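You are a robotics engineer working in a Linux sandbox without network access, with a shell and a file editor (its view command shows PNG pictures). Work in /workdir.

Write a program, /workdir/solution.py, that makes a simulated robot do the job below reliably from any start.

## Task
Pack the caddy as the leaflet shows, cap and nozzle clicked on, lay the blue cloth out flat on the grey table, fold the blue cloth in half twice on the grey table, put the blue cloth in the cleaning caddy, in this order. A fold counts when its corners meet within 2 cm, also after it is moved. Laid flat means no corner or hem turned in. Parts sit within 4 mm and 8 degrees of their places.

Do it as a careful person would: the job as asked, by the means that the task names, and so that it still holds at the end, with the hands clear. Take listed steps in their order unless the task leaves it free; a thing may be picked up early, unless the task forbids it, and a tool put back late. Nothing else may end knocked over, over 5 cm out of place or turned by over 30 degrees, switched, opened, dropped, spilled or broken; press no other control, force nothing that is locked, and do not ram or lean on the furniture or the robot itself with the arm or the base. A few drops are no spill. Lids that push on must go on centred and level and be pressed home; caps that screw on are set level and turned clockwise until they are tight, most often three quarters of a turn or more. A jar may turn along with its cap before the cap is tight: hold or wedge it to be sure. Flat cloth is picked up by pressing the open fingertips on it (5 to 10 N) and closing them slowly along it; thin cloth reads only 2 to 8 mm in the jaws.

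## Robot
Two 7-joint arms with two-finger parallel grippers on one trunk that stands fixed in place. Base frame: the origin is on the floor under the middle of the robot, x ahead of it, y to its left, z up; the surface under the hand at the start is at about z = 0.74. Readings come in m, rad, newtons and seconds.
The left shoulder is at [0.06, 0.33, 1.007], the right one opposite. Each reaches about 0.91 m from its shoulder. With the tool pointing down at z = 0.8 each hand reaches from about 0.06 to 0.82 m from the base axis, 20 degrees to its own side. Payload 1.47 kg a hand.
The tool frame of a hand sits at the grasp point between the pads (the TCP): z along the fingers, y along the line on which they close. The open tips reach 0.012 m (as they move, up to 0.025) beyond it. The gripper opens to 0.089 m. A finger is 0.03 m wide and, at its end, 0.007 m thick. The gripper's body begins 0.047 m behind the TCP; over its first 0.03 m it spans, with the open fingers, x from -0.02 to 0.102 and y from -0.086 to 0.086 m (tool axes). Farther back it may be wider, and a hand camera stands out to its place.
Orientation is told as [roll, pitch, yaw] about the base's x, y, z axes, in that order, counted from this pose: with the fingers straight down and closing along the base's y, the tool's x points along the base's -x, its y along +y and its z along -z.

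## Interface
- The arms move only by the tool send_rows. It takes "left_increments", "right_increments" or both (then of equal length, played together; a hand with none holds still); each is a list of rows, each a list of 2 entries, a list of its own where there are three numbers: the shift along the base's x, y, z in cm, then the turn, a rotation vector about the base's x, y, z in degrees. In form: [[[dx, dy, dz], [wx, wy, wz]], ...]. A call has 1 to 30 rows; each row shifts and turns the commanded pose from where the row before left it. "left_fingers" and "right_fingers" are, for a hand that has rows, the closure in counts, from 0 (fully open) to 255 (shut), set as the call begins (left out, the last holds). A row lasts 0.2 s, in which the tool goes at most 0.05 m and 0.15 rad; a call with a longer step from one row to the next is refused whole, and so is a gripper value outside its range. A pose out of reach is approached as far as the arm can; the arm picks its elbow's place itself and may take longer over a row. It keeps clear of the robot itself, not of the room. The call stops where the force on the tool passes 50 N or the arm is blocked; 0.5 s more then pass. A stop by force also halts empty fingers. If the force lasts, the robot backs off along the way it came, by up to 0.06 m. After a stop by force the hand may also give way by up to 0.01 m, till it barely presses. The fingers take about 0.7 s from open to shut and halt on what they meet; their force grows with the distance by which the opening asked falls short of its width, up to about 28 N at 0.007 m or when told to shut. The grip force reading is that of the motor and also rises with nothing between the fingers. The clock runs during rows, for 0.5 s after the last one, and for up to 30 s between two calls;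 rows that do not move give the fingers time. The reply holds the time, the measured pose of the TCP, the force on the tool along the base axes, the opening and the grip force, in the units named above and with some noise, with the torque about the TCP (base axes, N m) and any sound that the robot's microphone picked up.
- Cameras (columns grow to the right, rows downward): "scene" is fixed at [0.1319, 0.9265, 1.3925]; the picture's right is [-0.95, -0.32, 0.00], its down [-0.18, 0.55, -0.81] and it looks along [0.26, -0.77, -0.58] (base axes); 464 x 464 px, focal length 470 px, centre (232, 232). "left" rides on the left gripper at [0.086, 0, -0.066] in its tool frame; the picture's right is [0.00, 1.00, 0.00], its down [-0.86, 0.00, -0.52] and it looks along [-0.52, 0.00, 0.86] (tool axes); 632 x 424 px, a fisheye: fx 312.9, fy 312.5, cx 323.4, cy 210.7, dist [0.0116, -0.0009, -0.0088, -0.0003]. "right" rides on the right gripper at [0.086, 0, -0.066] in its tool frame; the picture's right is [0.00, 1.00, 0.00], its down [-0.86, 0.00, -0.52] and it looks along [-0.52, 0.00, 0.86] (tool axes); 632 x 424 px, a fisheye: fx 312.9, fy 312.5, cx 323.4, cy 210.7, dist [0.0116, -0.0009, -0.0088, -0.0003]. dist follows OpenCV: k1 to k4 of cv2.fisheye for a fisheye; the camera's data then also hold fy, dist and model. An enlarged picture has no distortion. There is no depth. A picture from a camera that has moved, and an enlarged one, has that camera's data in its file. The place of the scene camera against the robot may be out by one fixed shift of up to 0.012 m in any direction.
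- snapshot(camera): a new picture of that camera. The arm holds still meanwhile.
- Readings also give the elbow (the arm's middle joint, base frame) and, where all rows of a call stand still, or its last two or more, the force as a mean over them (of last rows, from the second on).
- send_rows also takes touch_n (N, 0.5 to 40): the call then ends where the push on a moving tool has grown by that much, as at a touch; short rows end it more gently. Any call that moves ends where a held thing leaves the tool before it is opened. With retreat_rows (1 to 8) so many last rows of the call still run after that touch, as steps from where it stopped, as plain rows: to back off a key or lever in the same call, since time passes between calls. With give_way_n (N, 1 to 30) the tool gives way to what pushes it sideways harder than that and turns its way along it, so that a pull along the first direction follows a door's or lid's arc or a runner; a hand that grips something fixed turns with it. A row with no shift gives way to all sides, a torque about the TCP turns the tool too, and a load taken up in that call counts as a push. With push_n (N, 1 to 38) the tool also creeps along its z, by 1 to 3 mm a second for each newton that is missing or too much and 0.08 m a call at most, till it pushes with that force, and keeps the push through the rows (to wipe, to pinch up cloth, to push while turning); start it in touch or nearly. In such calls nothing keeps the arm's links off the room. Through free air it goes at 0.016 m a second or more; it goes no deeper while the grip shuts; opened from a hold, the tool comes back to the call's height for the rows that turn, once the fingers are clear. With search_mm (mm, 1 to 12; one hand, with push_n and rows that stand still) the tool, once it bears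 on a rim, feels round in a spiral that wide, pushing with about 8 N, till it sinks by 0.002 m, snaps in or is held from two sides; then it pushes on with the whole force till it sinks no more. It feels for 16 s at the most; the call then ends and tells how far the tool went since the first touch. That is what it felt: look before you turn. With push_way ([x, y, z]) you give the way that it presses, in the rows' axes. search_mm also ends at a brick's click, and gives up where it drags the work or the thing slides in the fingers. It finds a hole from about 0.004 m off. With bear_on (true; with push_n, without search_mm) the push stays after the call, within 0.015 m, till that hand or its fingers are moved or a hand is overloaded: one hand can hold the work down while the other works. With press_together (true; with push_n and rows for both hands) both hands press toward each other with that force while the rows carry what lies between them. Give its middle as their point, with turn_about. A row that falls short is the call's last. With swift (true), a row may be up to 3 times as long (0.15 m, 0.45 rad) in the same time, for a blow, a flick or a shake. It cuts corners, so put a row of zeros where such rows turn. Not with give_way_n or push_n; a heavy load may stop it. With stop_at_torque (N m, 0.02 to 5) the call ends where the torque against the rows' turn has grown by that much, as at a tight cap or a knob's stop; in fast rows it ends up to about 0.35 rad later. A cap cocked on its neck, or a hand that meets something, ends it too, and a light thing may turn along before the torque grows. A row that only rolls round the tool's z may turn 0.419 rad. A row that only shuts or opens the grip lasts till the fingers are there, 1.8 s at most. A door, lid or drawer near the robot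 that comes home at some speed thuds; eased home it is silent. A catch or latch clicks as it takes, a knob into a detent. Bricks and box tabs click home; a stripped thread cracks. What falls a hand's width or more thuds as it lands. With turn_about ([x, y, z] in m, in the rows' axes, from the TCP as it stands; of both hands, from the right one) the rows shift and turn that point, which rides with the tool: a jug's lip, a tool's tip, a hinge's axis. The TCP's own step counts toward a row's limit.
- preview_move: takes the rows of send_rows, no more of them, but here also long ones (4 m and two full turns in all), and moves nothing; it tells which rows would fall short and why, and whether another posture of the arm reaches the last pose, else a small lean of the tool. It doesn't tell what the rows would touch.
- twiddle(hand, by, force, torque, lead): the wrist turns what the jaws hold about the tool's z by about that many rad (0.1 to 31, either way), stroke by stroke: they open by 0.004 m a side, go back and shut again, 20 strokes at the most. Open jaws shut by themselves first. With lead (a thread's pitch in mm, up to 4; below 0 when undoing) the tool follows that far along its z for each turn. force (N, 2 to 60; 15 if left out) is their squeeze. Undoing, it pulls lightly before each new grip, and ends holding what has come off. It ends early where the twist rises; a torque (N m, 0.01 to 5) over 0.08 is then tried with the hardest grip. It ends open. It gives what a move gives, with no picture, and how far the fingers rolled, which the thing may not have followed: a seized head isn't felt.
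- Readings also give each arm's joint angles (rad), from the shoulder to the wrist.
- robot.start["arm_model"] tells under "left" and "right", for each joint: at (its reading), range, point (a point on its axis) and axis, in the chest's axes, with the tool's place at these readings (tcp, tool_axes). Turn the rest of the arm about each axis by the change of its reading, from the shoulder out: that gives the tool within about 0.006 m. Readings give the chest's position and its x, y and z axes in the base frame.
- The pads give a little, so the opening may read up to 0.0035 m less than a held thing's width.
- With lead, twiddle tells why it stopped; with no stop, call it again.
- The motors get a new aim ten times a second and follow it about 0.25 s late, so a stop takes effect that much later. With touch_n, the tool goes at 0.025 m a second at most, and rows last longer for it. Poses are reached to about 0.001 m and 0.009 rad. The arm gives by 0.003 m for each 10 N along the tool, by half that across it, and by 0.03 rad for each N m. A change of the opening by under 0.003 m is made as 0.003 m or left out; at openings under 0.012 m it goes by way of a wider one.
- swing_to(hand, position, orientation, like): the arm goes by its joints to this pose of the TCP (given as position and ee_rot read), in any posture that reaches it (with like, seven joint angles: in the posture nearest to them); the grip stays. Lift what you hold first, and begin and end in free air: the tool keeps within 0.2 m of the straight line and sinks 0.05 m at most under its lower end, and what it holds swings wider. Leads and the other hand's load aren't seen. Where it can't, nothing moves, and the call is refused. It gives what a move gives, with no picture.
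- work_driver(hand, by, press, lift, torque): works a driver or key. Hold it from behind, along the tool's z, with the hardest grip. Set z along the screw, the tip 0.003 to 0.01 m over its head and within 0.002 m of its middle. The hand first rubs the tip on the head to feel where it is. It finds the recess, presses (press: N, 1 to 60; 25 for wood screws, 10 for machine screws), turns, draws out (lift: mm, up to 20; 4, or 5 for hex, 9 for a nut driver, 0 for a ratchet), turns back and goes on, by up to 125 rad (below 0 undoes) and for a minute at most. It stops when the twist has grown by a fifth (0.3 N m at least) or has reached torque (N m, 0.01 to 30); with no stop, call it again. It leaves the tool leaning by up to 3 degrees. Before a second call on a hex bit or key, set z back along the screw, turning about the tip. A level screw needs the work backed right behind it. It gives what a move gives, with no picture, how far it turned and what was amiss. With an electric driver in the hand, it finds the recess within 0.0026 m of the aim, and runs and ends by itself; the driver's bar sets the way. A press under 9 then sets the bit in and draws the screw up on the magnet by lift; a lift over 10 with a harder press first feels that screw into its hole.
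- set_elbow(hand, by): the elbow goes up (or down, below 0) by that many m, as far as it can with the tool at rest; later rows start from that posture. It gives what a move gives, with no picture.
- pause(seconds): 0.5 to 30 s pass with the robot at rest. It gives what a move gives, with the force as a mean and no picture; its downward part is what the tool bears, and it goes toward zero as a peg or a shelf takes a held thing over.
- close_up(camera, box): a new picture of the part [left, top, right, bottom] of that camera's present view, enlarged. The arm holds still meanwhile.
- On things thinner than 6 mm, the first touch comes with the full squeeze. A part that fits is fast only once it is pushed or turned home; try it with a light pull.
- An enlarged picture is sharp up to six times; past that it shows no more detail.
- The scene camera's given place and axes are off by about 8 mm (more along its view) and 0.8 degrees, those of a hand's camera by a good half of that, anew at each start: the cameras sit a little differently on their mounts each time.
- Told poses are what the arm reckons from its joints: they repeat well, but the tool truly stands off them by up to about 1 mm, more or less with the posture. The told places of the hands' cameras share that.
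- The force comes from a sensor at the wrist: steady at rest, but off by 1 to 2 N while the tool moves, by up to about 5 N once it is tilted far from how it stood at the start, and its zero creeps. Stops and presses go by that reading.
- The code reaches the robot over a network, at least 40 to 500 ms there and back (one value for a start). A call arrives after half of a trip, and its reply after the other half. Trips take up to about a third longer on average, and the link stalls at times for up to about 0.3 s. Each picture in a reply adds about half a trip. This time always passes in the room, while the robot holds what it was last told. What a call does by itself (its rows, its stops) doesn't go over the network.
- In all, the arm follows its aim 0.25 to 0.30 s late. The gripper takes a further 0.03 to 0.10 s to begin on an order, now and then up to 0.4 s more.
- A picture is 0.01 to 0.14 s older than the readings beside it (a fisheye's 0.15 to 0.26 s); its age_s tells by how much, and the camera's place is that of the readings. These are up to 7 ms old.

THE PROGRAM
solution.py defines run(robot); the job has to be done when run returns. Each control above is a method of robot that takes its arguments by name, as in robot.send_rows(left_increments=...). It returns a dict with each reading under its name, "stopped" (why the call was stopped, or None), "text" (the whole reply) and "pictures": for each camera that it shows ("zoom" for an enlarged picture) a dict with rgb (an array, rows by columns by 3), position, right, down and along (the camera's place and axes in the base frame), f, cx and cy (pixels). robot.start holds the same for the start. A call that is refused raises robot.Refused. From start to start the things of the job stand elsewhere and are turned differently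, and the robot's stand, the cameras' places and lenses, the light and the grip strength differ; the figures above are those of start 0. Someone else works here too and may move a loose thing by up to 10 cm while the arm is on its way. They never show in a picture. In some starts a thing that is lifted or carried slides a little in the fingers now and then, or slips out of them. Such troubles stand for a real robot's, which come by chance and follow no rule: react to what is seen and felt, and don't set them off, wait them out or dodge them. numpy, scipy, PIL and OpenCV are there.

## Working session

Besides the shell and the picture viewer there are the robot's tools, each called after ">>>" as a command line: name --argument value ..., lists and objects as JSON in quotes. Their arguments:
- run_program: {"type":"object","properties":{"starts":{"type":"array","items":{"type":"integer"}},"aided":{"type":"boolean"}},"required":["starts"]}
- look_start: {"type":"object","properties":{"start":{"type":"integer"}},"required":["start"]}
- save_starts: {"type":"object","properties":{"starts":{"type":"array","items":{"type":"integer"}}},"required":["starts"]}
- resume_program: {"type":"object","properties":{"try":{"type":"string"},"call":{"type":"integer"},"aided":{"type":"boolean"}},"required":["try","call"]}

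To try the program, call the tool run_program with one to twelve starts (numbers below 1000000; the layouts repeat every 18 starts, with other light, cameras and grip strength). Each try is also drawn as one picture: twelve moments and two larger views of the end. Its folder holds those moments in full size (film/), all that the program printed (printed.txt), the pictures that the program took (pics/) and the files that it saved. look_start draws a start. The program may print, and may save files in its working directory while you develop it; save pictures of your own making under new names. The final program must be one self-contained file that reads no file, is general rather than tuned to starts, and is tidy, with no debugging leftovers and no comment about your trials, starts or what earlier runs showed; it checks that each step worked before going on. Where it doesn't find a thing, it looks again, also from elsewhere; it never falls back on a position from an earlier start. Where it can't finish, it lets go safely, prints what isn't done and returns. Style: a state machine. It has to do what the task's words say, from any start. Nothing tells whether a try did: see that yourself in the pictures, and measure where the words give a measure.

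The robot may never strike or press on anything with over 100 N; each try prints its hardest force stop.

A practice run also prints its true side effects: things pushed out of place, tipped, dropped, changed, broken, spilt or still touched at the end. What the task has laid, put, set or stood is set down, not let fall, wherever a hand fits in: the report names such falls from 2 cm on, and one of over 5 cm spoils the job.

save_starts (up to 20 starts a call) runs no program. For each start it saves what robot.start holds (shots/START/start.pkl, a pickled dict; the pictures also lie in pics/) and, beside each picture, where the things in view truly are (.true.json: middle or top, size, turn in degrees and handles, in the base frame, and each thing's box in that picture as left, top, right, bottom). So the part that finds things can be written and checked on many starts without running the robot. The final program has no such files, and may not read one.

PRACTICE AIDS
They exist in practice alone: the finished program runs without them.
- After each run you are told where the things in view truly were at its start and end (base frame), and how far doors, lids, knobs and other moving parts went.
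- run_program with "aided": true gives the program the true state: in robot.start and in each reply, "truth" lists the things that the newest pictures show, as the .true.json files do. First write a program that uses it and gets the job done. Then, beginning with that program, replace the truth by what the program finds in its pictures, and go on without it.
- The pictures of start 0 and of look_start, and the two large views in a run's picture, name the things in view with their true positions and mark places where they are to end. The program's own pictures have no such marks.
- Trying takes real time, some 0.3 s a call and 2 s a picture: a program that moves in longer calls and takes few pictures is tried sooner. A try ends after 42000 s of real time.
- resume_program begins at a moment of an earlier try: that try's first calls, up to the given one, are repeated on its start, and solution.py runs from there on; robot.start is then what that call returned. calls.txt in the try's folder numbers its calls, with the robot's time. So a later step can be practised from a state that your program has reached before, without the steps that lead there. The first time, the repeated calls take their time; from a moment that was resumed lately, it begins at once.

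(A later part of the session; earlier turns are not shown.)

```bash
cd /workdir && grep -n "FIND_PART nozzle" runs/068_start191/log.txt | head -1 | cut -d: -f1 | xargs -I{} sh -c "sed -n '{},\$p' runs/068_start191/log.txt" | grep -v "^      down\|STOP stopped in row\|slab " | cut -c1-170 | sed -n '12,150p'
```

```text
#152 t=367.8 real=476 CARRY_PART nozzle | r [0.3251 0.2701 0.7851] gap 14.7
#153 t=372.0 real=483 SET_PART_DOWN nozzle | r [0.5619 0.0691 0.8126] gap 14.7
#157 t=379.1 real=493 REACH_FOR_PART nozzle | r [0.5619 0.0695 0.8419] gap 34.5
      plan right g-45/13 0.89: az120 ln55 c0.29 o34 > az285 ln-44 c0.16 o34 FINAL
      see nozzle s0.91 [0.5684 0.0586 0.746 ] t100.0 ERR[ 1.4 -1.4 -0. ] T100
      plan right g-45/13 0.81: az119 ln55 c0.29 o34 > az285 ln-44 c0.16 o34 FINAL
#159 t=386.1 real=501 GRASP_PART nozzle | r [0.5956 0.0123 0.8058] gap 88.7
#162 t=391.8 real=507 CARRY_PART nozzle | r [0.5703 0.0569 0.7697] gap 14.5
      NOT ARRIVED right [ -0.7 182.6 -71.6] q [-0.094  0.524  0.579  1.709 -0.267  1.183  0.209] want [ 0.1843  0.0895 -0.0002  2.064  -0.418   1.0012  1.7234]
#163 t=396.7 real=516 PART_DROPPED nozzle | r [ 0.5513 -0.1247  0.8628] gap 0.0
#163 t=396.7 real=516 FIND_PART nozzle | r [ 0.5513 -0.1247  0.8628] gap 0.0
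      parts nozzle s0.64 [ 0.5156 -0.1166  0.7629] t0.0 ERR[ 0.6 -0.6 -0.1] T0
#165 t=399.5 real=524 REACH_FOR_PART nozzle | r [ 0.5404 -0.1505  1.0588] gap 88.7
      plan right g0/12 0.13: az360 ln0 c0.00 o34 > az329 ln0 c0.01 o34 FINAL
      see None
#168 t=406.3 real=534 FIND_PART nozzle | r [ 0.5157 -0.1157  0.8349] gap 88.7
      parts nozzle s0.62 [ 0.5156 -0.1169  0.7629] t0.0 ERR[ 0.6 -0.9 -0.1] T0
#170 t=410.2 real=541 REACH_FOR_PART nozzle | r [ 0.5401 -0.1506  1.0597] gap 88.7
      plan right g0/12 0.13: az330 ln0 c0.00 o34 > az300 ln0 c0.00 o34 FINAL
      see None
#173 t=417.2 real=550 FIND_PART nozzle | r [ 0.515  -0.1165  0.8349] gap 88.7
      parts nozzle s0.63 [ 0.5156 -0.1166  0.7629] t0.0 ERR[ 0.6 -0.6 -0.1] T0
#175 t=421.0 real=558 REACH_FOR_PART nozzle | r [ 0.5405 -0.1501  1.0592] gap 88.7
      plan NO PLAN
      see None
#178 t=427.9 real=566 FIND_PART nozzle | r [ 0.437  -0.1226  0.8892] gap 88.7
      parts nozzle s0.60 [ 0.5157 -0.1181  0.7629] t0.0 ERR[ 0.7 -2.1 -0.1] T0
#180 t=431.2 real=574 REACH_FOR_PART nozzle | r [ 0.5407 -0.1498  1.0591] gap 88.7
      plan NO PLAN
      see None
#183 t=438.6 real=583 FIND_PART nozzle | r [ 0.4774 -0.2961  0.8885] gap 88.7
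      parts nozzle s0.62 [ 0.5156 -0.1165  0.7629] t0.0 ERR[ 0.6 -0.5 -0.1] T0
      parts nozzle s0.78 [ 0.5135 -0.1157  0.7629] t0.0 ERR[-1.5  0.3 -0.1] T0
#188 t=459.0 real=610 REACH_FOR_PART nozzle | r [ 0.2501 -0.6399  1.0207] gap 88.7
      plan right g0/12 0.32: az29 ln0 c0.13 o34 > az360 ln0 c0.01 o34 FINAL
      see None
#192 t=475.8 real=629 FIND_PART nozzle | r [ 0.5136 -0.1161  0.8356] gap 88.7
      parts nozzle s0.66 [ 0.5171 -0.1165  0.7629] t0.0 ERR[ 2.1 -0.5 -0.1] T0
      parts nozzle s0.76 [ 0.5132 -0.114   0.7629] t0.0 ERR[-1.8  2.  -0.1] T0
      parts nozzle s0.78 [ 0.5142 -0.118   0.7629] t0.0 ERR[-0.8 -2.  -0.1] T0
#200 t=508.2 real=668 REACH_FOR_PART nozzle | r [ 0.3813 -0.4005  1.0592] gap 88.7
      plan left g-100/32 2.78: az330 ln0 c0.02 o33 > az300 ln0 c0.00 o33 @0.58,0.00
      see None
#204 t=518.4 real=679 FIND_PART nozzle | r [ 0.2496 -0.6397  1.0199] gap 88.7
      parts nozzle s0.60 [ 0.5157 -0.1167  0.7629] t0.0 ERR[ 0.7 -0.7 -0.1] T0
      parts nozzle s0.74 [ 0.513  -0.1161  0.7629] t0.0 ERR[-2.  -0.1 -0.1] T0
      parts nozzle s0.76 [ 0.5145 -0.1178  0.7629] t0.0 ERR[-0.5 -1.8 -0.1] T0
      parts nozzle s0.80 [ 0.5144 -0.1147  0.7629] t0.0 ERR[-0.6  1.3 -0.1] T0
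#214 t=558.8 real=725 REACH_FOR_PART nozzle | r [ 0.3804 -0.3999  1.0585] gap 88.7
      plan NO PLAN
      see None
#218 t=568.5 real=736 FIND_PART nozzle | r [ 0.3085 -0.4708  0.8884] gap 88.7
      parts nozzle s0.64 [ 0.5173 -0.1166  0.7629] t0.0 ERR[ 2.3 -0.6 -0.1] T0
      parts nozzle s0.79 [ 0.5133 -0.116   0.7629] t0.0 ERR[-1.7  0.  -0.1] T0
      parts nozzle s0.77 [ 0.5141 -0.118   0.7629] t0.0 ERR[-0.9 -2.  -0.1] T0
      parts nozzle s0.80 [ 0.5105 -0.1301  0.7459] t100.0 ERR[ -4.5 -14.1 -17.1] T0
      parts nozzle s0.78 [ 0.5135 -0.1033  0.7459] t100.0 ERR[ -1.5  12.7 -17.1] T0
      parts nozzle s0.77 [ 0.5144 -0.1134  0.7629] t0.0 ERR[-0.6  2.6 -0.1] T0
      parts nozzle s0.74 [ 0.5119 -0.1127  0.7629] t0.0 ERR[-3.1  3.3 -0.1] T0
#235 t=629.3 real=806 REACH_FOR_PART nozzle | r [ 0.4605 -0.5804  1.0586] gap 88.7
      plan NO PLAN
      see None
#239 t=637.6 real=816 FIND_PART nozzle | r [ 0.2505 -0.6398  1.0205] gap 88.7
      parts nozzle s0.60 [ 0.517  -0.1182  0.7629] t0.0 ERR[ 2.  -2.2 -0.1] T0
      parts nozzle s0.77 [ 0.5133 -0.1161  0.7629] t0.0 ERR[-1.7 -0.1 -0.1] T0
      parts nozzle s0.74 [ 0.5139 -0.1182  0.7629] t0.0 ERR[-1.1 -2.2 -0.1] T0
      parts nozzle s0.78 [ 0.5147 -0.1149  0.7629] t0.0 ERR[-0.3  1.1 -0.1] T0
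      parts nozzle s0.79 [ 0.5141 -0.1037  0.7459] t100.0 ERR[ -0.9  12.3 -17.1] T0
      parts nozzle s0.77 [ 0.5129 -0.1133  0.7629] t0.0 ERR[-2.1  2.7 -0.1] T0
      parts nozzle s0.75 [ 0.5133 -0.1144  0.7629] t0.0 ERR[-1.7  1.6 -0.1] T0
      parts nozzle s0.31 [ 0.5149 -0.1289  0.7459] t100.0 ERR[ -0.1 -12.9 -17.1] T0
#259 t=709.1 real=896 FIND_PART nozzle | r [ 0.4606 -0.5799  1.0595] gap 88.7
GIVEUP dev limit {'reach the spray': 1, 'pick up the spray': 1, 'carry the spray': 1, 'seat the spray': 1, 'find the brush': 3, 'reach the brush': 4, 'pick up the brush':
```

```bash
cd /workdir && cp -r src src_068 2>/dev/null; ls; wc -l src/*; cat mkf.sh mkp.sh
```

```text
__pycache__
exp
lc.sh
lg.sh
mk.sh
mkf.sh
mkp.sh
mkx.sh
mont.py
pics
runs
s2.sh
s3.sh
shots
solution.py
src
src_045
src_047
src_048
src_049
src_051
src_052
src_056
src_060
src_061
src_063
src_064pre
src_067
src_068
src_0800
src_1130
src_1600
start0
summ.sh
t
tab.py
v
   284 src/a_base.py
   255 src/b_sight.py
   461 src/c_parts.py
    14 src/camx.py
   144 src/d_room.py
    40 src/dev.py
    51 src/dev2.py
   183 src/e_plan.py
   440 src/f_cloth.py
   610 src/g_pack.py
   540 src/h_fold.py
    11 src/i_run.py
    57 src/xlib.py
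  3090 total
#!/bin/bash
cd /workdir; cat src/a_base.py src/b_sight.py src/c_parts.py src/d_room.py src/e_plan.py src/f_cloth.py src/g_pack.py src/h_fold.py src/i_run.py > solution.py; python3 -m py_compile solution.py
#!/bin/bash
cd /workdir; cat src/a_base.py src/b_*.py src/c_parts.py src/d_room.py src/e_*.py src/f_*.py src/g_*.py src/h_*.py src/i_run.py src/dev.py src/dev2.py "$@" 2>/dev/null > solution.py; python3 -m py_compile solution.py
```

```bash
cd /workdir && cat t/ld.py t/vs.py t/nz180.py | head -150
```

```text
import sys,glob,json,pickle,os,time
for _f in sorted(glob.glob('/workdir/src/[a-f]_*.py')):
    if 'old' not in _f: exec(compile(open(_f).read(),_f,'exec'))
np.set_printoptions(precision=4,suppress=True,linewidth=200)
def shots(run):
    calls=[]; last=None
    for c in pickle.load(open(f'/workdir/runs/{run}/calls.pkl','rb')):
        if 'left_position' in c[3]: last=c[3]
        if c[1] in('snapshot','close_up'): calls.append((c[0],c[1],c[2],{**(last or {}),**c[3]}))
    files=[f for f in sorted(glob.glob(f'/workdir/runs/{run}/pics/*.png'),key=lambda f:int(os.path.basename(f).split('_')[0])) if not os.path.basename(f).startswith('000_')]
    out=[]
    for c,f in zip(calls,files):
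        d=json.load(open(f[:-4]+'.json')); d['rgb']=cv2.imread(f)[:,:,::-1].copy(); h=c[2]['camera']; r=c[3]
        pose=None if h=='scene' else (np.array(r[h+'_position']),Rotation.from_euler('xyz',r[h+'_ee_rot']).as_matrix()@TOOL_DOWN)
        out.append(dict(pic=d,hand=h,pose=pose,file=f,reading=r,n=c[0],args=c[2]))
    return out
def sample(img,px):
    px=np.asarray(px,np.float32); sh=px.shape[:-1]; p=px.reshape(-1,sh[-1],2)
    return cv2.remap(img,p[...,0],p[...,1],cv2.INTER_LINEAR,borderMode=cv2.BORDER_REPLICATE).reshape(sh+img.shape[2:])
CAM=np.array([.0864,0,-.066])
def corrected(s,m):
    v=View(s['pic']); R=s['pose'][1]; v.origin=v.origin+R@m[:3]; v.axes=v.axes@turn(R@m[3:6]).T
    if len(m)>6: v.focal=v.focal*(1+m[6])
    return v

def calibrated(run,cache={}):
    S=shots(run); out={}
    for h in HANDS:
        own=[s for s in S if s['hand']==h]; grey=table_grey(View(own[0]['pic']))
        m0=rough_mount(View(own[0]['pic'],own[0]['pose'],grey=grey)); m,met=fine_mount([s['pic'] for s in own[3:5]],own[3]['pose'],m0,grey); out[h]=(m0,m,met,grey)
        for s in own: s['view']=View(s['pic'],s['pose'],m,grey)
    return S,out
NAMES=['screen spray','air blower','spray cap','blower nozzle','keyboard brush']
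def partviews(S):
    out={n:[] for n in NAMES}; k=-1
    for s in S[10:]:
        if s['hand']=='right': k+=1
        else: out[NAMES[k]].append(s)
    return out
def load20(st):
    f=f'/workdir/t/c{st}.pkl'; S=shots(f'020_start{st}')
    if not os.path.exists(f): pickle.dump(calibrated(f'020_start{st}')[1],open(f,'wb'))
    o=pickle.load(open(f,'rb'))
    for s in S: s['view']=View(s['pic'],s['pose'],o[s['hand']][1],o[s['hand']][3])
    return S,pickle.load(open(f'/workdir/runs/020_start{st}/T.pkl','rb'))
PN=dict(zip(NAMES,(SPRAY,BLOWER,CAP,NOZZLE,BRUSH)))
def overlay(v,p,size=500,margin=25):
    im=np.uint8(np.clip(v.rgb*140,0,255))[:,:,::-1].copy(); P,N=p.outline(v); off,fall=edge_offsets(v,p.part.edge_image(v,p.cover(v)),P,N,.0015)
    px=v.pixels(P); a=v.pixels(p.rings()).reshape(-1,2); lo,hi=a.min(0)-margin,a.max(0)+margin; w=(hi-lo).max(); lo=(lo+hi)/2-w/2; k=size/w
    im=cv2.warpAffine(im,np.float32([[k,0,-lo[0]*k],[0,k,-lo[1]*k]]),(size,size))
    for q,o,f in zip(px,off,fall): cv2.circle(im,tuple(np.int32((q-lo)*k+.5)),1,(255,255,255) if abs(o)<.0003 and f>.05 else (255,0,255) if f>.05 else (255,128,0),-1)
    return im
def tile(ims,cols,f='/workdir/v/a.png'):
    ims=ims+[0*ims[0]]*(-len(ims)%cols); cv2.imwrite(f,np.vstack([np.hstack(ims[i:i+cols]) for i in range(0,len(ims),cols)]))
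def views(run):
    """call number -> (View, truth dict)"""
    V=pickle.load(open(f'/workdir/runs/{run}/views.pkl','rb')); S={s['n']:s for s in shots(run)}; out={}
    for n,h,tool,gap,m,g,T in V:
        v=View(S[n]['pic'],tool,m,g,gap); v.file=S[n]['file']; v.hand=h; out[n]=(v,{t['name']:t for t in (T or []) if 'centre' in t})
    return out
def plain(v,size=400):
    im=np.uint8(np.clip(v.rgb*140,0,255))[:,:,::-1].copy(); k=size/max(im.shape[:2]); im=cv2.resize(im,None,fx=k,fy=k,interpolation=cv2.INTER_AREA)
    return cv2.copyMakeBorder(im,0,size-im.shape[0],0,size-im.shape[1],cv2.BORDER_CONSTANT)
def label(im,t): cv2.putText(im,str(t),(3,14),0,.5,(0,0,0),3); cv2.putText(im,str(t),(3,14),0,.5,(255,255,255),1); return im
exec(open('/workdir/t/ld.py').read())
# vs.py cols size run:n,n ...
cols,size=int(sys.argv[1]),int(sys.argv[2]); ims=[]
for a in sys.argv[3:]:
    run,ns=a.split(':'); V=views(run); keys=sorted(V)
    for n in ns.split(','):
        n=int(n); n=keys[n] if n<0 else n
        if n not in V: print('no',n,keys); continue
        v,T=V[n]; im=plain(v,size); k=size/max(v.size)
        for i,c in enumerate(T.get('blue cloth',{}).get('own_corners',[])):
            q=v.pixels(c)*k; cv2.circle(im,(int(q[0]),int(q[1])),2,(0,0,255),-1); cv2.putText(im,str(i),(int(q[0])+3,int(q[1])-3),0,.4,(0,255,255))
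        ims.append(label(im,run[4:].replace('start','')+':%d'%n))
tile(ims,cols)
exec(open('/workdir/t/mock.py').read().split("if sys.argv[0]")[0]); 
exec(open('/workdir/t/ld.py').read().split("np.set_printoptions")[1].split('\n',1)[1])
V=views('067_start191'); j=job(11)
for n in (128,135,151,129,136,152,132,139):
    v,T=V[n]; true=np.array(T['blower nozzle']['centre']); t=time.time()
    L=sightings({NOZZLE},v,j.room,true)
    print(n,[(np.round((m[0].centre-true)*1000).tolist(),round(np.degrees(m[0].tilt)),round(m[0].score,2)) for m in L],[(np.round((p.centre-true)*1000,1).tolist(),round(np.degrees(p.tilt)),round(p.score,2)) for p in (pin_down(m,v,j.room) for m in L)])
for n,xy in ((11,(.569,.062)),(0,(.3,.15)),(5,(.62,-.1)),(8,(.29,-.04))):
    j=job(n); r=j.room
    for part in (SPRAY,BRUSH,BLOWER,CAP): r.parts[part]=seat_of(part,r); r.packed.add(part)
    r.parts[NOZZLE]=Placed(NOZZLE,np.array([*xy,TABLE+NOZZLE.length/2]),-UP)
    t=Planner(j.body,r,NOZZLE).plan(r.parts[NOZZLE],.6)
    print(n,t and (t.hand,np.degrees(t.grip.slant),round(t.cost,2),t.final,round(np.degrees(angle(t.pick.R[:,2],-UP))),round(np.degrees(angle(t.place.R[:,2],-UP))),t.target.centre))
```

```bash
cd /workdir && python3 t/vs.py 4 400 068_start191:167,172,177,182,191,203,217,238; cat src/c_parts.py
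```

```text
# ---------------------------------------------------------------- the parts

class Part:
    """A round part: its profile as (height, radius, colour up to the next ring) in mm, how it can rest, the image
    in which its edges show best, the score that a true fit reaches, and how closely its edges follow the profile."""

    def __init__(self, name, profile, tilts, edge_image, fair_fit=0.42, finest=0.0009):
        self.name, self.tilts, self.edge_image = name, np.radians(tilts), edge_image
        self.fair_fit, self.finest = fair_fit, finest
        self.heights, self.radii = np.array([ring[:2] for ring in profile]).T / 1000
        self.colours = [ring[2] for ring in profile[:-1]]
        self.length, self.radius = self.heights.max(), self.radii.max()

    def radius_at(self, height):
        return float(np.interp(height, self.heights[1:-1], self.radii[1:-1]))

    def rise(self, axis):
        """The height of its middle over its lowest point."""
        heights = (self.heights - self.length / 2) * axis[2] - self.radii * np.linalg.norm(axis[:2])
        return float(-heights.min())


def redness(view, inside):
    return view.rgb @ np.float32([0.5, -1, 0.5])


def greenness(view, inside):
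    return -redness(view, inside)


def blackness(view, inside):
    """Falls from a black part to whatever is beside it, but no further from its shadow to the lit table."""
    light = view.rgb.max(2)
    own = np.median(light[inside]) if inside.any() else 0.3
    return -0.6 * np.log(np.clip(light, 0.05, 1.6 * own + 0.03))


def lack_of_blue(view, inside):
    return -view.rgb[..., 2]


SPRAY = Part("spray", [(0, 0, "green"), (0, 16, "green"), (2, 18, "green"), (37, 18, "white"), (70.5, 18.3, "green"),
                       (77, 18.3, "green"), (83, 13.5, "green"), (83, 11, "white"), (94.5, 11, "white"),
                       (94.5, 6.8, "white"), (107, 6.8, "white"), (107, 0, None)], (0, 90), greenness)
BLOWER = Part("blower", [(0, 0, "red"), (0, 17.3, "red"), (2.5, 20.3, "red"), (28, 20.3, "red"), (40, 25.2, "red"),
                         (60, 25.2, "red"), (66, 22.5, "red"), (82, 9.4, "red"), (85, 9.4, "red"), (85, 3.8, None),
                         (95, 3.8, None), (95, 0, None)], (0, 82.6), redness)
CAP = Part("cap", [(0, 0, "green"), (0, 13.85, "green"), (28.3, 13.85, "green"), (30, 12.4, "green"), (30, 0, None)],
           (0, 90, 180), greenness)
NOZZLE = Part("nozzle", [(0, 0, "dark"), (0, 7.15, "dark"), (15, 7.15, "dark"), (45.8, 2, "dark"), (45.8, 0, None)],
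              (100, 0, 180), blackness, 0.55)
BRUSH = Part("brush", [(0, 0, "yellow"), (0, 8, "yellow"), (15, 8, "yellow"), (66, 8, None), (83, 8, "dark"),
                       (106, 12.1, "dark"), (114, 5.6, "dark"), (114, 0, None)], (0, 88), lack_of_blue, 0.55, 0.002)
PARTS = (SPRAY, BRUSH, BLOWER, CAP, NOZZLE)
PROPPED = np.radians(72)


@dataclass
class Placed:
    """A part at a place: its middle, the direction of its top, and how well the picture bore that out."""
    part: Part
    centre: np.ndarray
    axis: np.ndarray
    score: float = 1.0

    def at(self, height):
        return self.centre + np.multiply.outer(np.asarray(height) - self.part.length / 2, self.axis)

    @property
    def tilt(self):
        return angle(self.axis, UP)

    @property
    def colours(self):
        """The colour of each section; the foot of a standing brush is hidden in its hole."""
        sunk = self.part is BRUSH and self.axis[2] > 0.5
        return [None, None, *self.part.colours[2:]] if sunk else self.part.colours

    def rings(self, count=20):
        first = unit(np.cross(self.axis, [0.13, 0.57, 0.81]))
        turns = np.arange(count)[:, None] * 2 * np.pi / count
        spokes = np.cos(turns) * first + np.sin(turns) * np.cross(self.axis, first)
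        return self.at(self.part.heights)[:, None] + self.part.radii[:, None, None] * spokes

    def moved(self, shift, rotation=np.eye(3)):
        return Placed(self.part, self.centre + shift, rotation @ self.axis, self.score)

    def stencil(self, eye, to_pixels, shape):
        """The number of the profile's section that shows in each pixel, from 1; 0 beside the part."""
        rings = np.int32(np.clip(to_pixels(self.rings()), -2000, 2000) * 16)
        heights = self.part.heights
        level = (eye - self.at(0)) @ self.axis
        image = np.zeros(shape, np.uint8)
        for i in np.argsort(-np.abs((heights[1:] + heights[:-1]) / 2 - level)):
            cv2.fillConvexPoly(image, cv2.convexHull(rings[i:i + 2].reshape(-1, 2)), int(i) + 1, shift=4)
        return image

    def cover(self, view):
        return self.stencil(view.origin, view.pixels, view.rgb.shape[:2]) > 0

    def outline(self, view, floor=0.0, hidden=False):
        """Points and normals of the coloured sections' silhouette, as far as it shows above that height."""
        h, r = self.part.heights, self.part.radii
        level = (view.origin - self.at(0)) @ self.axis
        away = view.origin - self.at(level)
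        facing, distance = unit(away), np.linalg.norm(away)
        faces = unit(np.c_[np.diff(h), -np.diff(r)])
        found, edges = [], [colour not in (None, "white") for colour in self.colours]
        for i, edged in enumerate(edges):
            foreshortened = (h[i + 1] - h[i]) * distance / np.hypot(distance, level - h[i])
            count = int(np.hypot(foreshortened, r[i + 1] - r[i]) / 0.002)
            for s in (np.arange(count) + 0.5) / max(count, 1) if edged and faces[i, 0] > 0.1 else ():
                height, radius = h[i] + s * (h[i + 1] - h[i]), r[i] + s * (r[i + 1] - r[i])
                cosine = faces[i] @ (radius, height - level) / (faces[i, 0] * distance)
                if abs(cosine) < 1:
                    found += [(height, radius, side * np.arccos(cosine), *faces[i]) for side in (1, -1)]
            for phi in np.arange(0.5, int(3000 * r[i])) * 2 * np.pi / max(int(3000 * r[i]), 1) if i else ():
                sight = np.array([distance * np.cos(phi) - r[i], level - h[i]])
                if edged and edges[i - 1] and (faces[i - 1] @ sight) * (faces[i] @ sight) < 0:
                    normal = np.array([sight[1], -sight[0]])
                    found.append((h[i], r[i], phi, *(normal * np.sign(normal @ (faces[i - 1] + faces[i])))))
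        height, radius, phi, outwards, upwards = np.array(found).T
        spokes = np.outer(np.cos(phi), facing) + np.outer(np.sin(phi), np.cross(self.axis, facing))
        points = self.at(height) + radius[:, None] * spokes
        normals = unit(outwards[:, None] * spokes + np.outer(upwards, self.axis))
        beside = points + 2.5 * view.grain(self.centre) * normals
        free = view.sample(self.cover(view) | view.fingers | hidden, beside) < 0.5
        return points[free & (points[:, 2] > floor)], normals[free & (points[:, 2] > floor)]


def resting(part, tilt, azimuth, support, view, point):
    """The part at rest in that way, with its middle on the line of sight to the point."""
    axis = np.cos(tilt) * UP + np.sin(tilt) * heading(azimuth)
    ray = point - view.origin
    return Placed(part, view.origin + ray * (support + part.rise(axis) - view.origin[2]) / ray[2], axis)


def ways_to_rest(part, supports):
    """Tilts, azimuths and heights; at the board's edge the nozzle may also lie with its tip propped up on it."""
    azimuths = np.arange(24) * np.pi / 12
    for tilt in part.tilts:
        yield from product((tilt,), azimuths if 0 < tilt < 3 else (0.0,), supports)
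    if part is NOZZLE and TABLE in supports and BOARD_TOP in supports:
        yield from product((PROPPED,), azimuths, (TABLE,))


def match_shapes(part, view, evidence, seed, supports):
    """Every way for the part to rest near that point, scored by how it covers its colours; best first."""
    cell, sight = part.length / 32, unit(seed - view.origin)
    across = unit(np.cross(sight, view.axes[1]))
    plane = np.array([across, np.cross(sight, across)])

    def to_cells(points):
        rays = points - view.origin
        return rays @ plane.T / (rays @ sight)[..., None] * np.linalg.norm(seed - view.origin) / cell + 32

    grid = seed + (np.dstack(np.meshgrid(np.arange(101), np.arange(101))) - 50) * cell @ plane
    unseen = np.nan_to_num(view.sample(view.fingers | (~view.on_table & (part is NOZZLE)), grid), nan=1.0)
    seen = {colour: np.nan_to_num(view.sample(image, grid)) for colour, image in evidence.items()}
    matches = []
    for tilt, azimuth, support in ways_to_rest(part, supports):
        tried = resting(part, tilt, azimuth, support, view, seed)
        sections = tried.stencil(view.origin, to_cells, (65, 65))
        around = cv2.dilate(np.uint8(sections > 0), np.ones((9, 9))) > 0
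        score, area = 0.0, 1.0
        for colour in evidence:
            inside = np.array([False] + [own == colour for own in tried.colours])[sections]
            score += cv2.matchTemplate(seen[colour], np.float32(inside * 2.0 - around), cv2.TM_CCORR)
            score += cv2.matchTemplate(unseen, np.float32(inside * 0.25), cv2.TM_CCORR)
            area += inside.sum()
        _, best, _, (column, row) = cv2.minMaxLoc(score, np.uint8(around[50:13:-1, 50:13:-1]))
        placed = resting(part, tilt, azimuth, support, view, grid[row + 32, column + 32])
        matches.append(replace(placed, score=best / area))
    return sorted(matches, key=lambda placed: -placed.score)


def in_work_area(point):
    """On the table, and short of the leaflet and the basket."""
    x, y = point[:2]
    return NEAR_EDGE - 0.03 < x < (FAR_EDGE if y > -0.2 else 0.69) and -0.72 < y < 0.63


def spot(part, view, room, near=None):
    """Rough places of the part in a picture, each as its list of matches."""
    taken = view.fingers | room.hides(view, but=part)
    evidence = {colour: view.coloured(colour) & ~taken for colour in dict.fromkeys(part.colours[::-1]) if colour}
    width = max(1, int(min(0.25 * part.radius, 0.003) / view.grain(view.on_level(view.size / 2, TABLE))))
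    seeds = []
    for colour in (colour for colour in evidence if colour != "white"):
        solid = cv2.morphologyEx(np.uint8(evidence[colour]), cv2.MORPH_OPEN, np.ones((width, width)))
        _, _, stats, middles = cv2.connectedComponentsWithStats(solid)
        for pixels, middle in zip(stats[1:, cv2.CC_STAT_AREA], middles[1:]):
            for height in (0.02, 0.09) if part is SPRAY or part is BRUSH and colour == "dark" else (0.02,):
                seed = view.on_level(middle, TABLE + height)
                share = pixels * view.grain(seed) ** 2 / (part.radius * min(part.length, 4 * part.radius))
                close = near is None or np.linalg.norm((seed - near)[:2]) < 0.14
                if close and 0.15 < share < 6 and in_work_area(seed):
                    seeds.append((abs(np.log(share / 1.3)) + (colour == "dark"), seed))
    seeds = [seed for _, seed in sorted(seeds, key=lambda pair: pair[0])[:8]]
    places = [match_shapes(part, view, evidence, seed, room.supports(seed, 0.05)) for seed in seeds]
    places = [[placed for placed in matches if in_work_area(placed.centre) and room.bears(placed, 0.012)]
              for matches in places]
    for matches in places:
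        matches[:3] = sorted(matches[:3], key=lambda placed: -placed.score - 0.05 * room.bears(placed, 0.004))
    return [matches for matches in places if matches and matches[0].score > 0.3]


def merit(placed):
    """A rough match's score, made up for what the parts of several colours lose by them."""
    return placed.score * (1.65 if placed.part in (SPRAY, BRUSH) else 1.0)


def sightings(parts, view, room, near=None):
    """Rough places of these parts, the likeliest first; none overlaps a better one of its part, or another's best."""
    kept, claims = [], []
    for matches in sorted((m for part in parts for m in spot(part, view, room, near)), key=lambda m: -merit(m[0])):
        part, cover = matches[0].part, matches[0].cover(view)
        rivals = [claim for claim, only in claims if only in (None, part)]
        if all((cover & claim).sum() < 0.35 * min(cover.sum(), claim.sum()) for claim in rivals):
            claims.append((cover, part if any(known[0].part is part for known in kept) else None))
            kept.append(matches)
    return kept


def ruled_out(placed, view, seen):
    """Whether the close view that shows the seen part has no room for that other one, or shows its place bare."""
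    spine, other_spine = (p.at(np.linspace(0.15, 0.85, 9) * p.part.length) for p in (placed, seen))
    if np.linalg.norm(spine[:, None] - other_spine, axis=-1).min() < 0.6 * (placed.part.radius + seen.part.radius):
        return True
    shown = view.sample(view.fingers | seen.cover(view), spine) < 0.5
    own = np.any([view.coloured(colour) for colour in set(placed.part.colours) - {None}], axis=0)
    width = int(0.016 / view.grain(placed.centre))
    return shown.all() and not (view.sample(cv2.dilate(np.uint8(own), np.ones((width, width))), spine) > 0.5).any()


def settle(placed, view, plane=np.eye(3), step=0.0):
    """Slides and turns a roughly placed part in a plane, to where most of its outline meets some edge."""
    points, normals = placed.outline(view)
    if len(points) < 12:
        return placed
    image, every = placed.part.edge_image(view, placed.cover(view)), len(points) // 45 + 1
    step = max(view.grain(placed.centre), placed.part.length / 100, step)
    shifts = step * np.array(list(product(range(-9, 10), repeat=2))) @ plane[:2]
    best = (0.0, placed)
    for yaw in np.radians(range(-14, 15, 2)) if abs(placed.axis @ plane[2]) < 0.9 else (0.0,):
        R = turn(yaw * plane[2])
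        tried = placed.centre + (points[::every] - placed.centre) @ R.T + shifts[:, None]
        across = 0.8 * step * normals[::every] @ R.T
        fall = np.nan_to_num(view.sample(image, tried - across) - view.sample(image, tried + across))
        scores = np.sqrt(np.clip(np.maximum(fall, -0.5 * fall), 0, 0.15)).mean(1)
        if scores.max() > best[0]:
            best = (scores.max(), placed.moved(shifts[scores.argmax()], R))
    return best[1]


def fit_outline(start, view, shifts, turns, farthest=0.004, **shown):
    """Moves a placed part onto its edges. The priors hold it to its start: each row is a direction over its spread."""
    placed, image = start, start.part.edge_image(view, start.cover(view))
    for reach in np.geomspace(farthest, start.part.finest, 5 if farthest > 0.002 else 3):
        reach = max(reach, 2.5 * view.grain(start.centre))
        points, normals = placed.outline(view, **shown)
        if len(points) < 12:
            return replace(start, score=0.0)
        leans = np.cross(placed.axis, turns)
        prior_rows = np.r_[np.c_[shifts, 0 * shifts], np.c_[0 * leans, leans], np.eye(6) * np.repeat([30, 1], 3)]
        prior_misses = np.r_[shifts @ (start.centre - placed.centre), turns @ (start.axis - placed.axis), [0] * 6]
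        equations = edge_equations(view, image, points, normals, placed.centre, reach, 0.03)
        step, met = robust_solution(*equations, reach / 6, prior_rows, prior_misses)
        placed = replace(placed.moved(step[:3], turn(step[3:])), score=met)
    return placed


def fit_resting(start, view):
    level = np.eye(3)[:2] if abs(start.axis[2]) > 0.99 else UP[None]
    return fit_outline(settle(start, view), view, UP[None] / 0.0002, level / 0.004, start.part.length / 40)


def fit_held(expected, view):
    """The place of a part between the pads; a green one shows well enough to be followed over a longer slide."""
    R = view.tool[1]
    turns = np.array([R[:, 1] / 0.002, np.cross(expected.axis, R[:, 1]) / 0.015])
    near = fit_outline(expected, view, R.T / [[0.0015], [0.0002], [0.0015]], turns)
    if near.score > 0.45 or expected.part not in (SPRAY, CAP):
        return near
    slid = [fit_outline(expected.moved(R @ [x, 0, z]), view, R.T / [[0.003], [0.0008], [0.003]], turns)
            for x, z in product((-0.005, 0, 0.005), repeat=2)]
    best = max(slid, key=lambda placed: placed.score - 15 * np.linalg.norm(placed.centre - expected.centre))
    return best if best.score > 0.65 else near


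def by_edges(expected, view, room):
    """Rough matches close to where the part is expected, found by its edges where light or shadow blurs its colours."""
    colour, rise = expected.part.colours[2], expected.part.rise(expected.axis)
    own = np.array([False] + [section == colour for section in expected.colours])
    axes = (expected.axis, expected.axis * [-1, -1, 1]) if abs(expected.axis[2]) < 0.5 else (expected.axis,)
    others = [at_height(expected.centre, support + rise) for support in room.supports(expected.centre, 0.012)]
    centres = [expected.centre] + [centre for centre in others if abs(centre[2] - expected.centre[2]) > 0.012]
    matches = [settle(Placed(expected.part, *place, 0.45), view, step=0.0015) for place in product(centres, axes)]
    covers = [own[placed.stencil(view.origin, view.pixels, view.rgb.shape[:2])] for placed in matches]
    return [placed for placed, cover in zip(matches, covers) if view.coloured(colour)[cover].sum() > 0.35 * cover.sum()]


def shows_shoulder(bottle, view):
    """Whether the picture has the bottle's colour where its shoulder should be."""
    ring = bottle.at(0.076) + 0.85 * bottle.part.radius_at(0.076) * SPOKES
    return np.mean(view.sample(view.coloured(bottle.part.colours[0]), ring) > 0.5) > 0.25


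def wrong_way_round(cap, view):
    """Whether the picture has the cap's hollow end, with its deeper, uneven or duller green, where the closed one
    should be, or the reverse. Ends that are seen edge on tell nothing."""
    facing, green = unit(view.origin - cap.centre) @ cap.axis, view.coloured("green")
    middle, spokes = cap.at(CAP.length * (facing > 0)), unit(cap.rings(48)[1] - cap.at(0))
    end = view.sample(view.rgb, middle + np.linspace(0.001, 0.008, 6)[:, None, None] * spokes)
    rim = view.sample(view.rgb[..., 1] * green, middle + np.linspace(0.01, 0.0135, 8)[:, None, None] * spokes)
    whole = view.rgb[cap.cover(view) & green]
    if abs(facing) < 0.25 or len(whole) < 50 or np.isnan(end).any():
        return False
    deeper = np.percentile(end[..., 0] / end[..., 1], 30) < 0.73 * np.percentile(whole[:, 0] / whole[:, 1], 70)
    uneven = np.percentile(end[..., 1], 70) > 1.35 * np.percentile(end[..., 1], 20)
    duller = np.median(end[..., 1]) < 0.6 * np.median(rim.max(0))
    return (deeper or uneven or duller) == (facing > 0)


def askew_in(hole, part, view):
    """The part with its foot in that hole, sunk or stuck, leaning the way that best covers its colours."""
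    colours = sorted(set(part.colours) - {None})
    kinds = np.array([0] + [0 if own is None else 1 + colours.index(own) for own in Placed(part, hole, UP).colours])
    seen = np.select([view.coloured(colour) for colour in colours], 1 + np.arange(len(colours)))[::2, ::2]

    def agreement(placed):
        sections = placed.stencil(view.origin, lambda points: view.pixels(points) / 2, seen.shape)
        shown = kinds[sections] * ~view.fingers[::2, ::2]
        return 3 * (seen[shown > 0] == shown[shown > 0]).sum() - (shown > 0).sum()

    axes = [unit([x, y, 1]) for x, y in product(np.linspace(-0.4, 0.4, 21), repeat=2) if np.hypot(x, y) < 0.41]
    fits = []
    for foot in (HOLE_FLOOR + 0.001, hole[2] - 0.006):
        to_middle = part.length / 2 - np.array([0.005, 0.005, 0])
        leans = (Placed(part, at_height(hole, foot) + to_middle * axis, axis) for axis in axes)
        fits.append(fit_outline(max(leans, key=agreement), view, np.eye(3) / 0.002, np.eye(3) / 0.05))
    sunk, stuck = fits
    return stuck if stuck.score > sunk.score + 0.15 else sunk


def pin_down(matches, view, room):
    """The exact place of a part from its rough matches."""
    kinds = {}
    for placed in matches:
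        forward = placed.axis[:2] @ matches[0].axis[:2] >= 0
        kinds.setdefault((round(placed.tilt, 2), round(placed.centre[2], 3), forward), placed)
    fits = [fit_resting(placed, view) for placed in kinds.values() if placed.score > matches[0].score - 0.35]
    best = max(fits, key=lambda placed: placed.score + 0.3 * room.bears(placed, 0.003))
    if best.score < max(best.part.fair_fit, 0.45):
        loose = fit_outline(best, view, UP[None] / 0.01, np.eye(3) / 0.3)
        best = replace(loose, score=loose.score - 0.15) if loose.score > best.score + 0.2 else best
    if best.part is CAP and wrong_way_round(best, view):
        best = replace(fit_resting(replace(best, axis=-best.axis), view), score=best.score)
    return best


# ---------------------------------------------------------------- the caddy and the board

class Slab:
    """A flat wooden thing, in its own frame: its outline, its pockets, its round holes and its pegs."""

    def __init__(self, top, colour, outline, pockets=(), holes=(), pegs=()):
        self.top, self.colour, self.outline = top, colour, self.corners(*outline)
        self.pockets, self.holes, self.pegs = [self.corners(*pocket) for pocket in pockets], holes, pegs
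        points, outward = [], []
        for corners, way in [(self.outline, 1)] + [(pocket, -1) for pocket in self.pockets]:
            for a, b in zip(corners, np.roll(corners, -1, 0)):
                shares = np.linspace(0.05, 0.95, int(np.linalg.norm(b - a) / 0.012) + 4)
                points += list(a + shares[:, None] * (b - a))
                outward += [way * unit(np.cross(b - a, UP))] * len(shares)
        for x, y, radius in holes if pockets else ():
            points += list([x, y, 0] + radius * SPOKES)
            outward += list(-SPOKES)
        self.edge_points, self.edge_outward = np.array(points), np.array(outward)

    @staticmethod
    def corners(left, near, right, far):
        return np.array([[left, near, 0], [right, near, 0], [right, far, 0], [left, far, 0]])


SPOKES = np.array([heading(a) for a in np.arange(20) * np.pi / 10])
HOLES = {SPRAY: (-0.085, 0.118, 0.0195), BRUSH: (0.0, 0.118, 0.0091), BLOWER: (0.085, 0.118, 0.0215)}
CADDY = Slab(CADDY_TOP, "tan", (-0.123, -0.155, 0.123, 0.155), [(-0.118, -0.15, 0.118, 0.078)], HOLES.values())
BOARD = Slab(BOARD_TOP, "wood", (-0.04, -0.16, 0.04, 0.16), holes=[(0, 0, 0.009)], pegs=[(0, 0.06, 0), (0, -0.06, 0)])


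@dataclass
class Laid:
    """A slab on the table, by the middle of its top and its turn, and how well the picture bore that out."""
    slab: Slab
    centre: np.ndarray
    yaw: float
    score: float = 1.0

    def place(self, own):
        return self.centre + np.asarray(own, float) @ turn(self.yaw * UP).T

    def own(self, point):
        return (np.asarray(point, float) - self.centre) @ turn(self.yaw * UP)


def wood_image(view):
    return view.rgb @ np.float32([0.8, 0.4, -0.5])


def spot_slab(slab, view, room):
    """A slab's rough place: its edges are tried at every turn round the patch that best fills its outline."""
    cell = 0.004
    grid = np.dstack([*np.meshgrid(np.arange(0.0, 1.0, cell), np.arange(-0.95, 0.75, cell)), np.zeros((425, 250))])
    grid += slab.top * UP
    wood = np.nan_to_num(view.sample(view.coloured(slab.colour) & ~view.fingers, grid))
    for laid in (laid for known, laid in room.slabs.items() if known is not slab):
        wood[(np.abs(laid.own(grid)) < laid.slab.outline[2] + 0.01)[..., :2].all(-1)] = 0
    filled = 0.0
    for yaw in np.arange(18) * np.pi / 18:
        corners = Laid(slab, np.zeros(3), yaw).place(slab.outline)[:, :2] / cell + 55
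        inside = cv2.fillConvexPoly(np.zeros((111, 111), np.float32), np.int32(corners), 1)
        filled = np.maximum(filled, cv2.filter2D(wood, -1, 2 * inside - cv2.dilate(inside, np.ones((19, 19)))))
    filled[(grid[..., 0] < NEAR_EDGE) | (grid[..., 0] > FAR_EDGE) | (np.abs(grid[..., 1]) > 0.62)] = 0
    image = view.sample(wood_image(view), grid)
    slopes = [np.clip(np.nan_to_num(cv2.Sobel(image, cv2.CV_32F, *order)), -0.8, 0.8) for order in ((1, 0), (0, 1))]
    shifts = np.array(list(product(range(-11, 12), repeat=2)))
    best = Laid(slab, grid[0, 0], 0.0, 0.0)
    while best.score < 0.5 and filled.max() > 0.1 * inside.sum():
        seed = grid[np.unravel_index(filled.argmax(), filled.shape)]
        filled[np.linalg.norm(grid - seed, axis=-1) < 0.2] = 0
        for yaw in np.arange(180) * np.pi / 90:
            cells = np.rint((Laid(slab, seed, yaw).place(slab.edge_points) - grid[0, 0])[:, :2] / cell).astype(int)
            columns, rows = np.clip(cells + shifts[:, None], 0, np.array(image.shape[::-1]) - 1).transpose(2, 0, 1)
            normals = slab.edge_outward @ turn(yaw * UP).T
            scores = -(slopes[0][rows, columns] * normals[:, 0] + slopes[1][rows, columns] * normals[:, 1]).mean(1)
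            if scores.max() > best.score:
                best = Laid(slab, seed + np.r_[shifts[scores.argmax()] * cell, 0], yaw, scores.max())
    return best


def fit_slab(laid, view, hidden):
    """Moves a slab onto its edges; the score is the share of those in view that are met. It may seem to lean a little,
    since the arm doesn't know its own pose exactly."""
    slab, image, lean = laid.slab, wood_image(view), np.zeros(3)
    spread = np.array([0.01, 0.01, 0.001, 0.007, 0.007, 0.05])
    for reach in (0.005, 0.004, 0.0025, 0.0015, 0.001):
        reach = max(reach, 2 * view.grain(laid.centre))
        shown = view.sample(hidden | view.fingers, laid.place(slab.edge_points)) < 0.5
        if shown.sum() < 12:
            return replace(laid, score=0.0)
        R = turn(lean) @ turn(laid.yaw * UP)
        points, outward = laid.centre + slab.edge_points[shown] @ R.T, slab.edge_outward[shown] @ R.T
        normals = across_view(view, points, np.cross(UP, outward), outward)
        equations = edge_equations(view, image, points, normals, laid.centre, reach, 0.03)
        step, met = robust_solution(*equations, reach / 5, np.diag(1 / spread),
                                    np.r_[0, 0, slab.top - laid.centre[2], -lean] / spread)
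        laid, lean = Laid(slab, laid.centre + step[:3], laid.yaw + step[5], met), lean + step[3:] * [1, 1, 0]
    return replace(laid, centre=at_height(laid.centre, slab.top))
```

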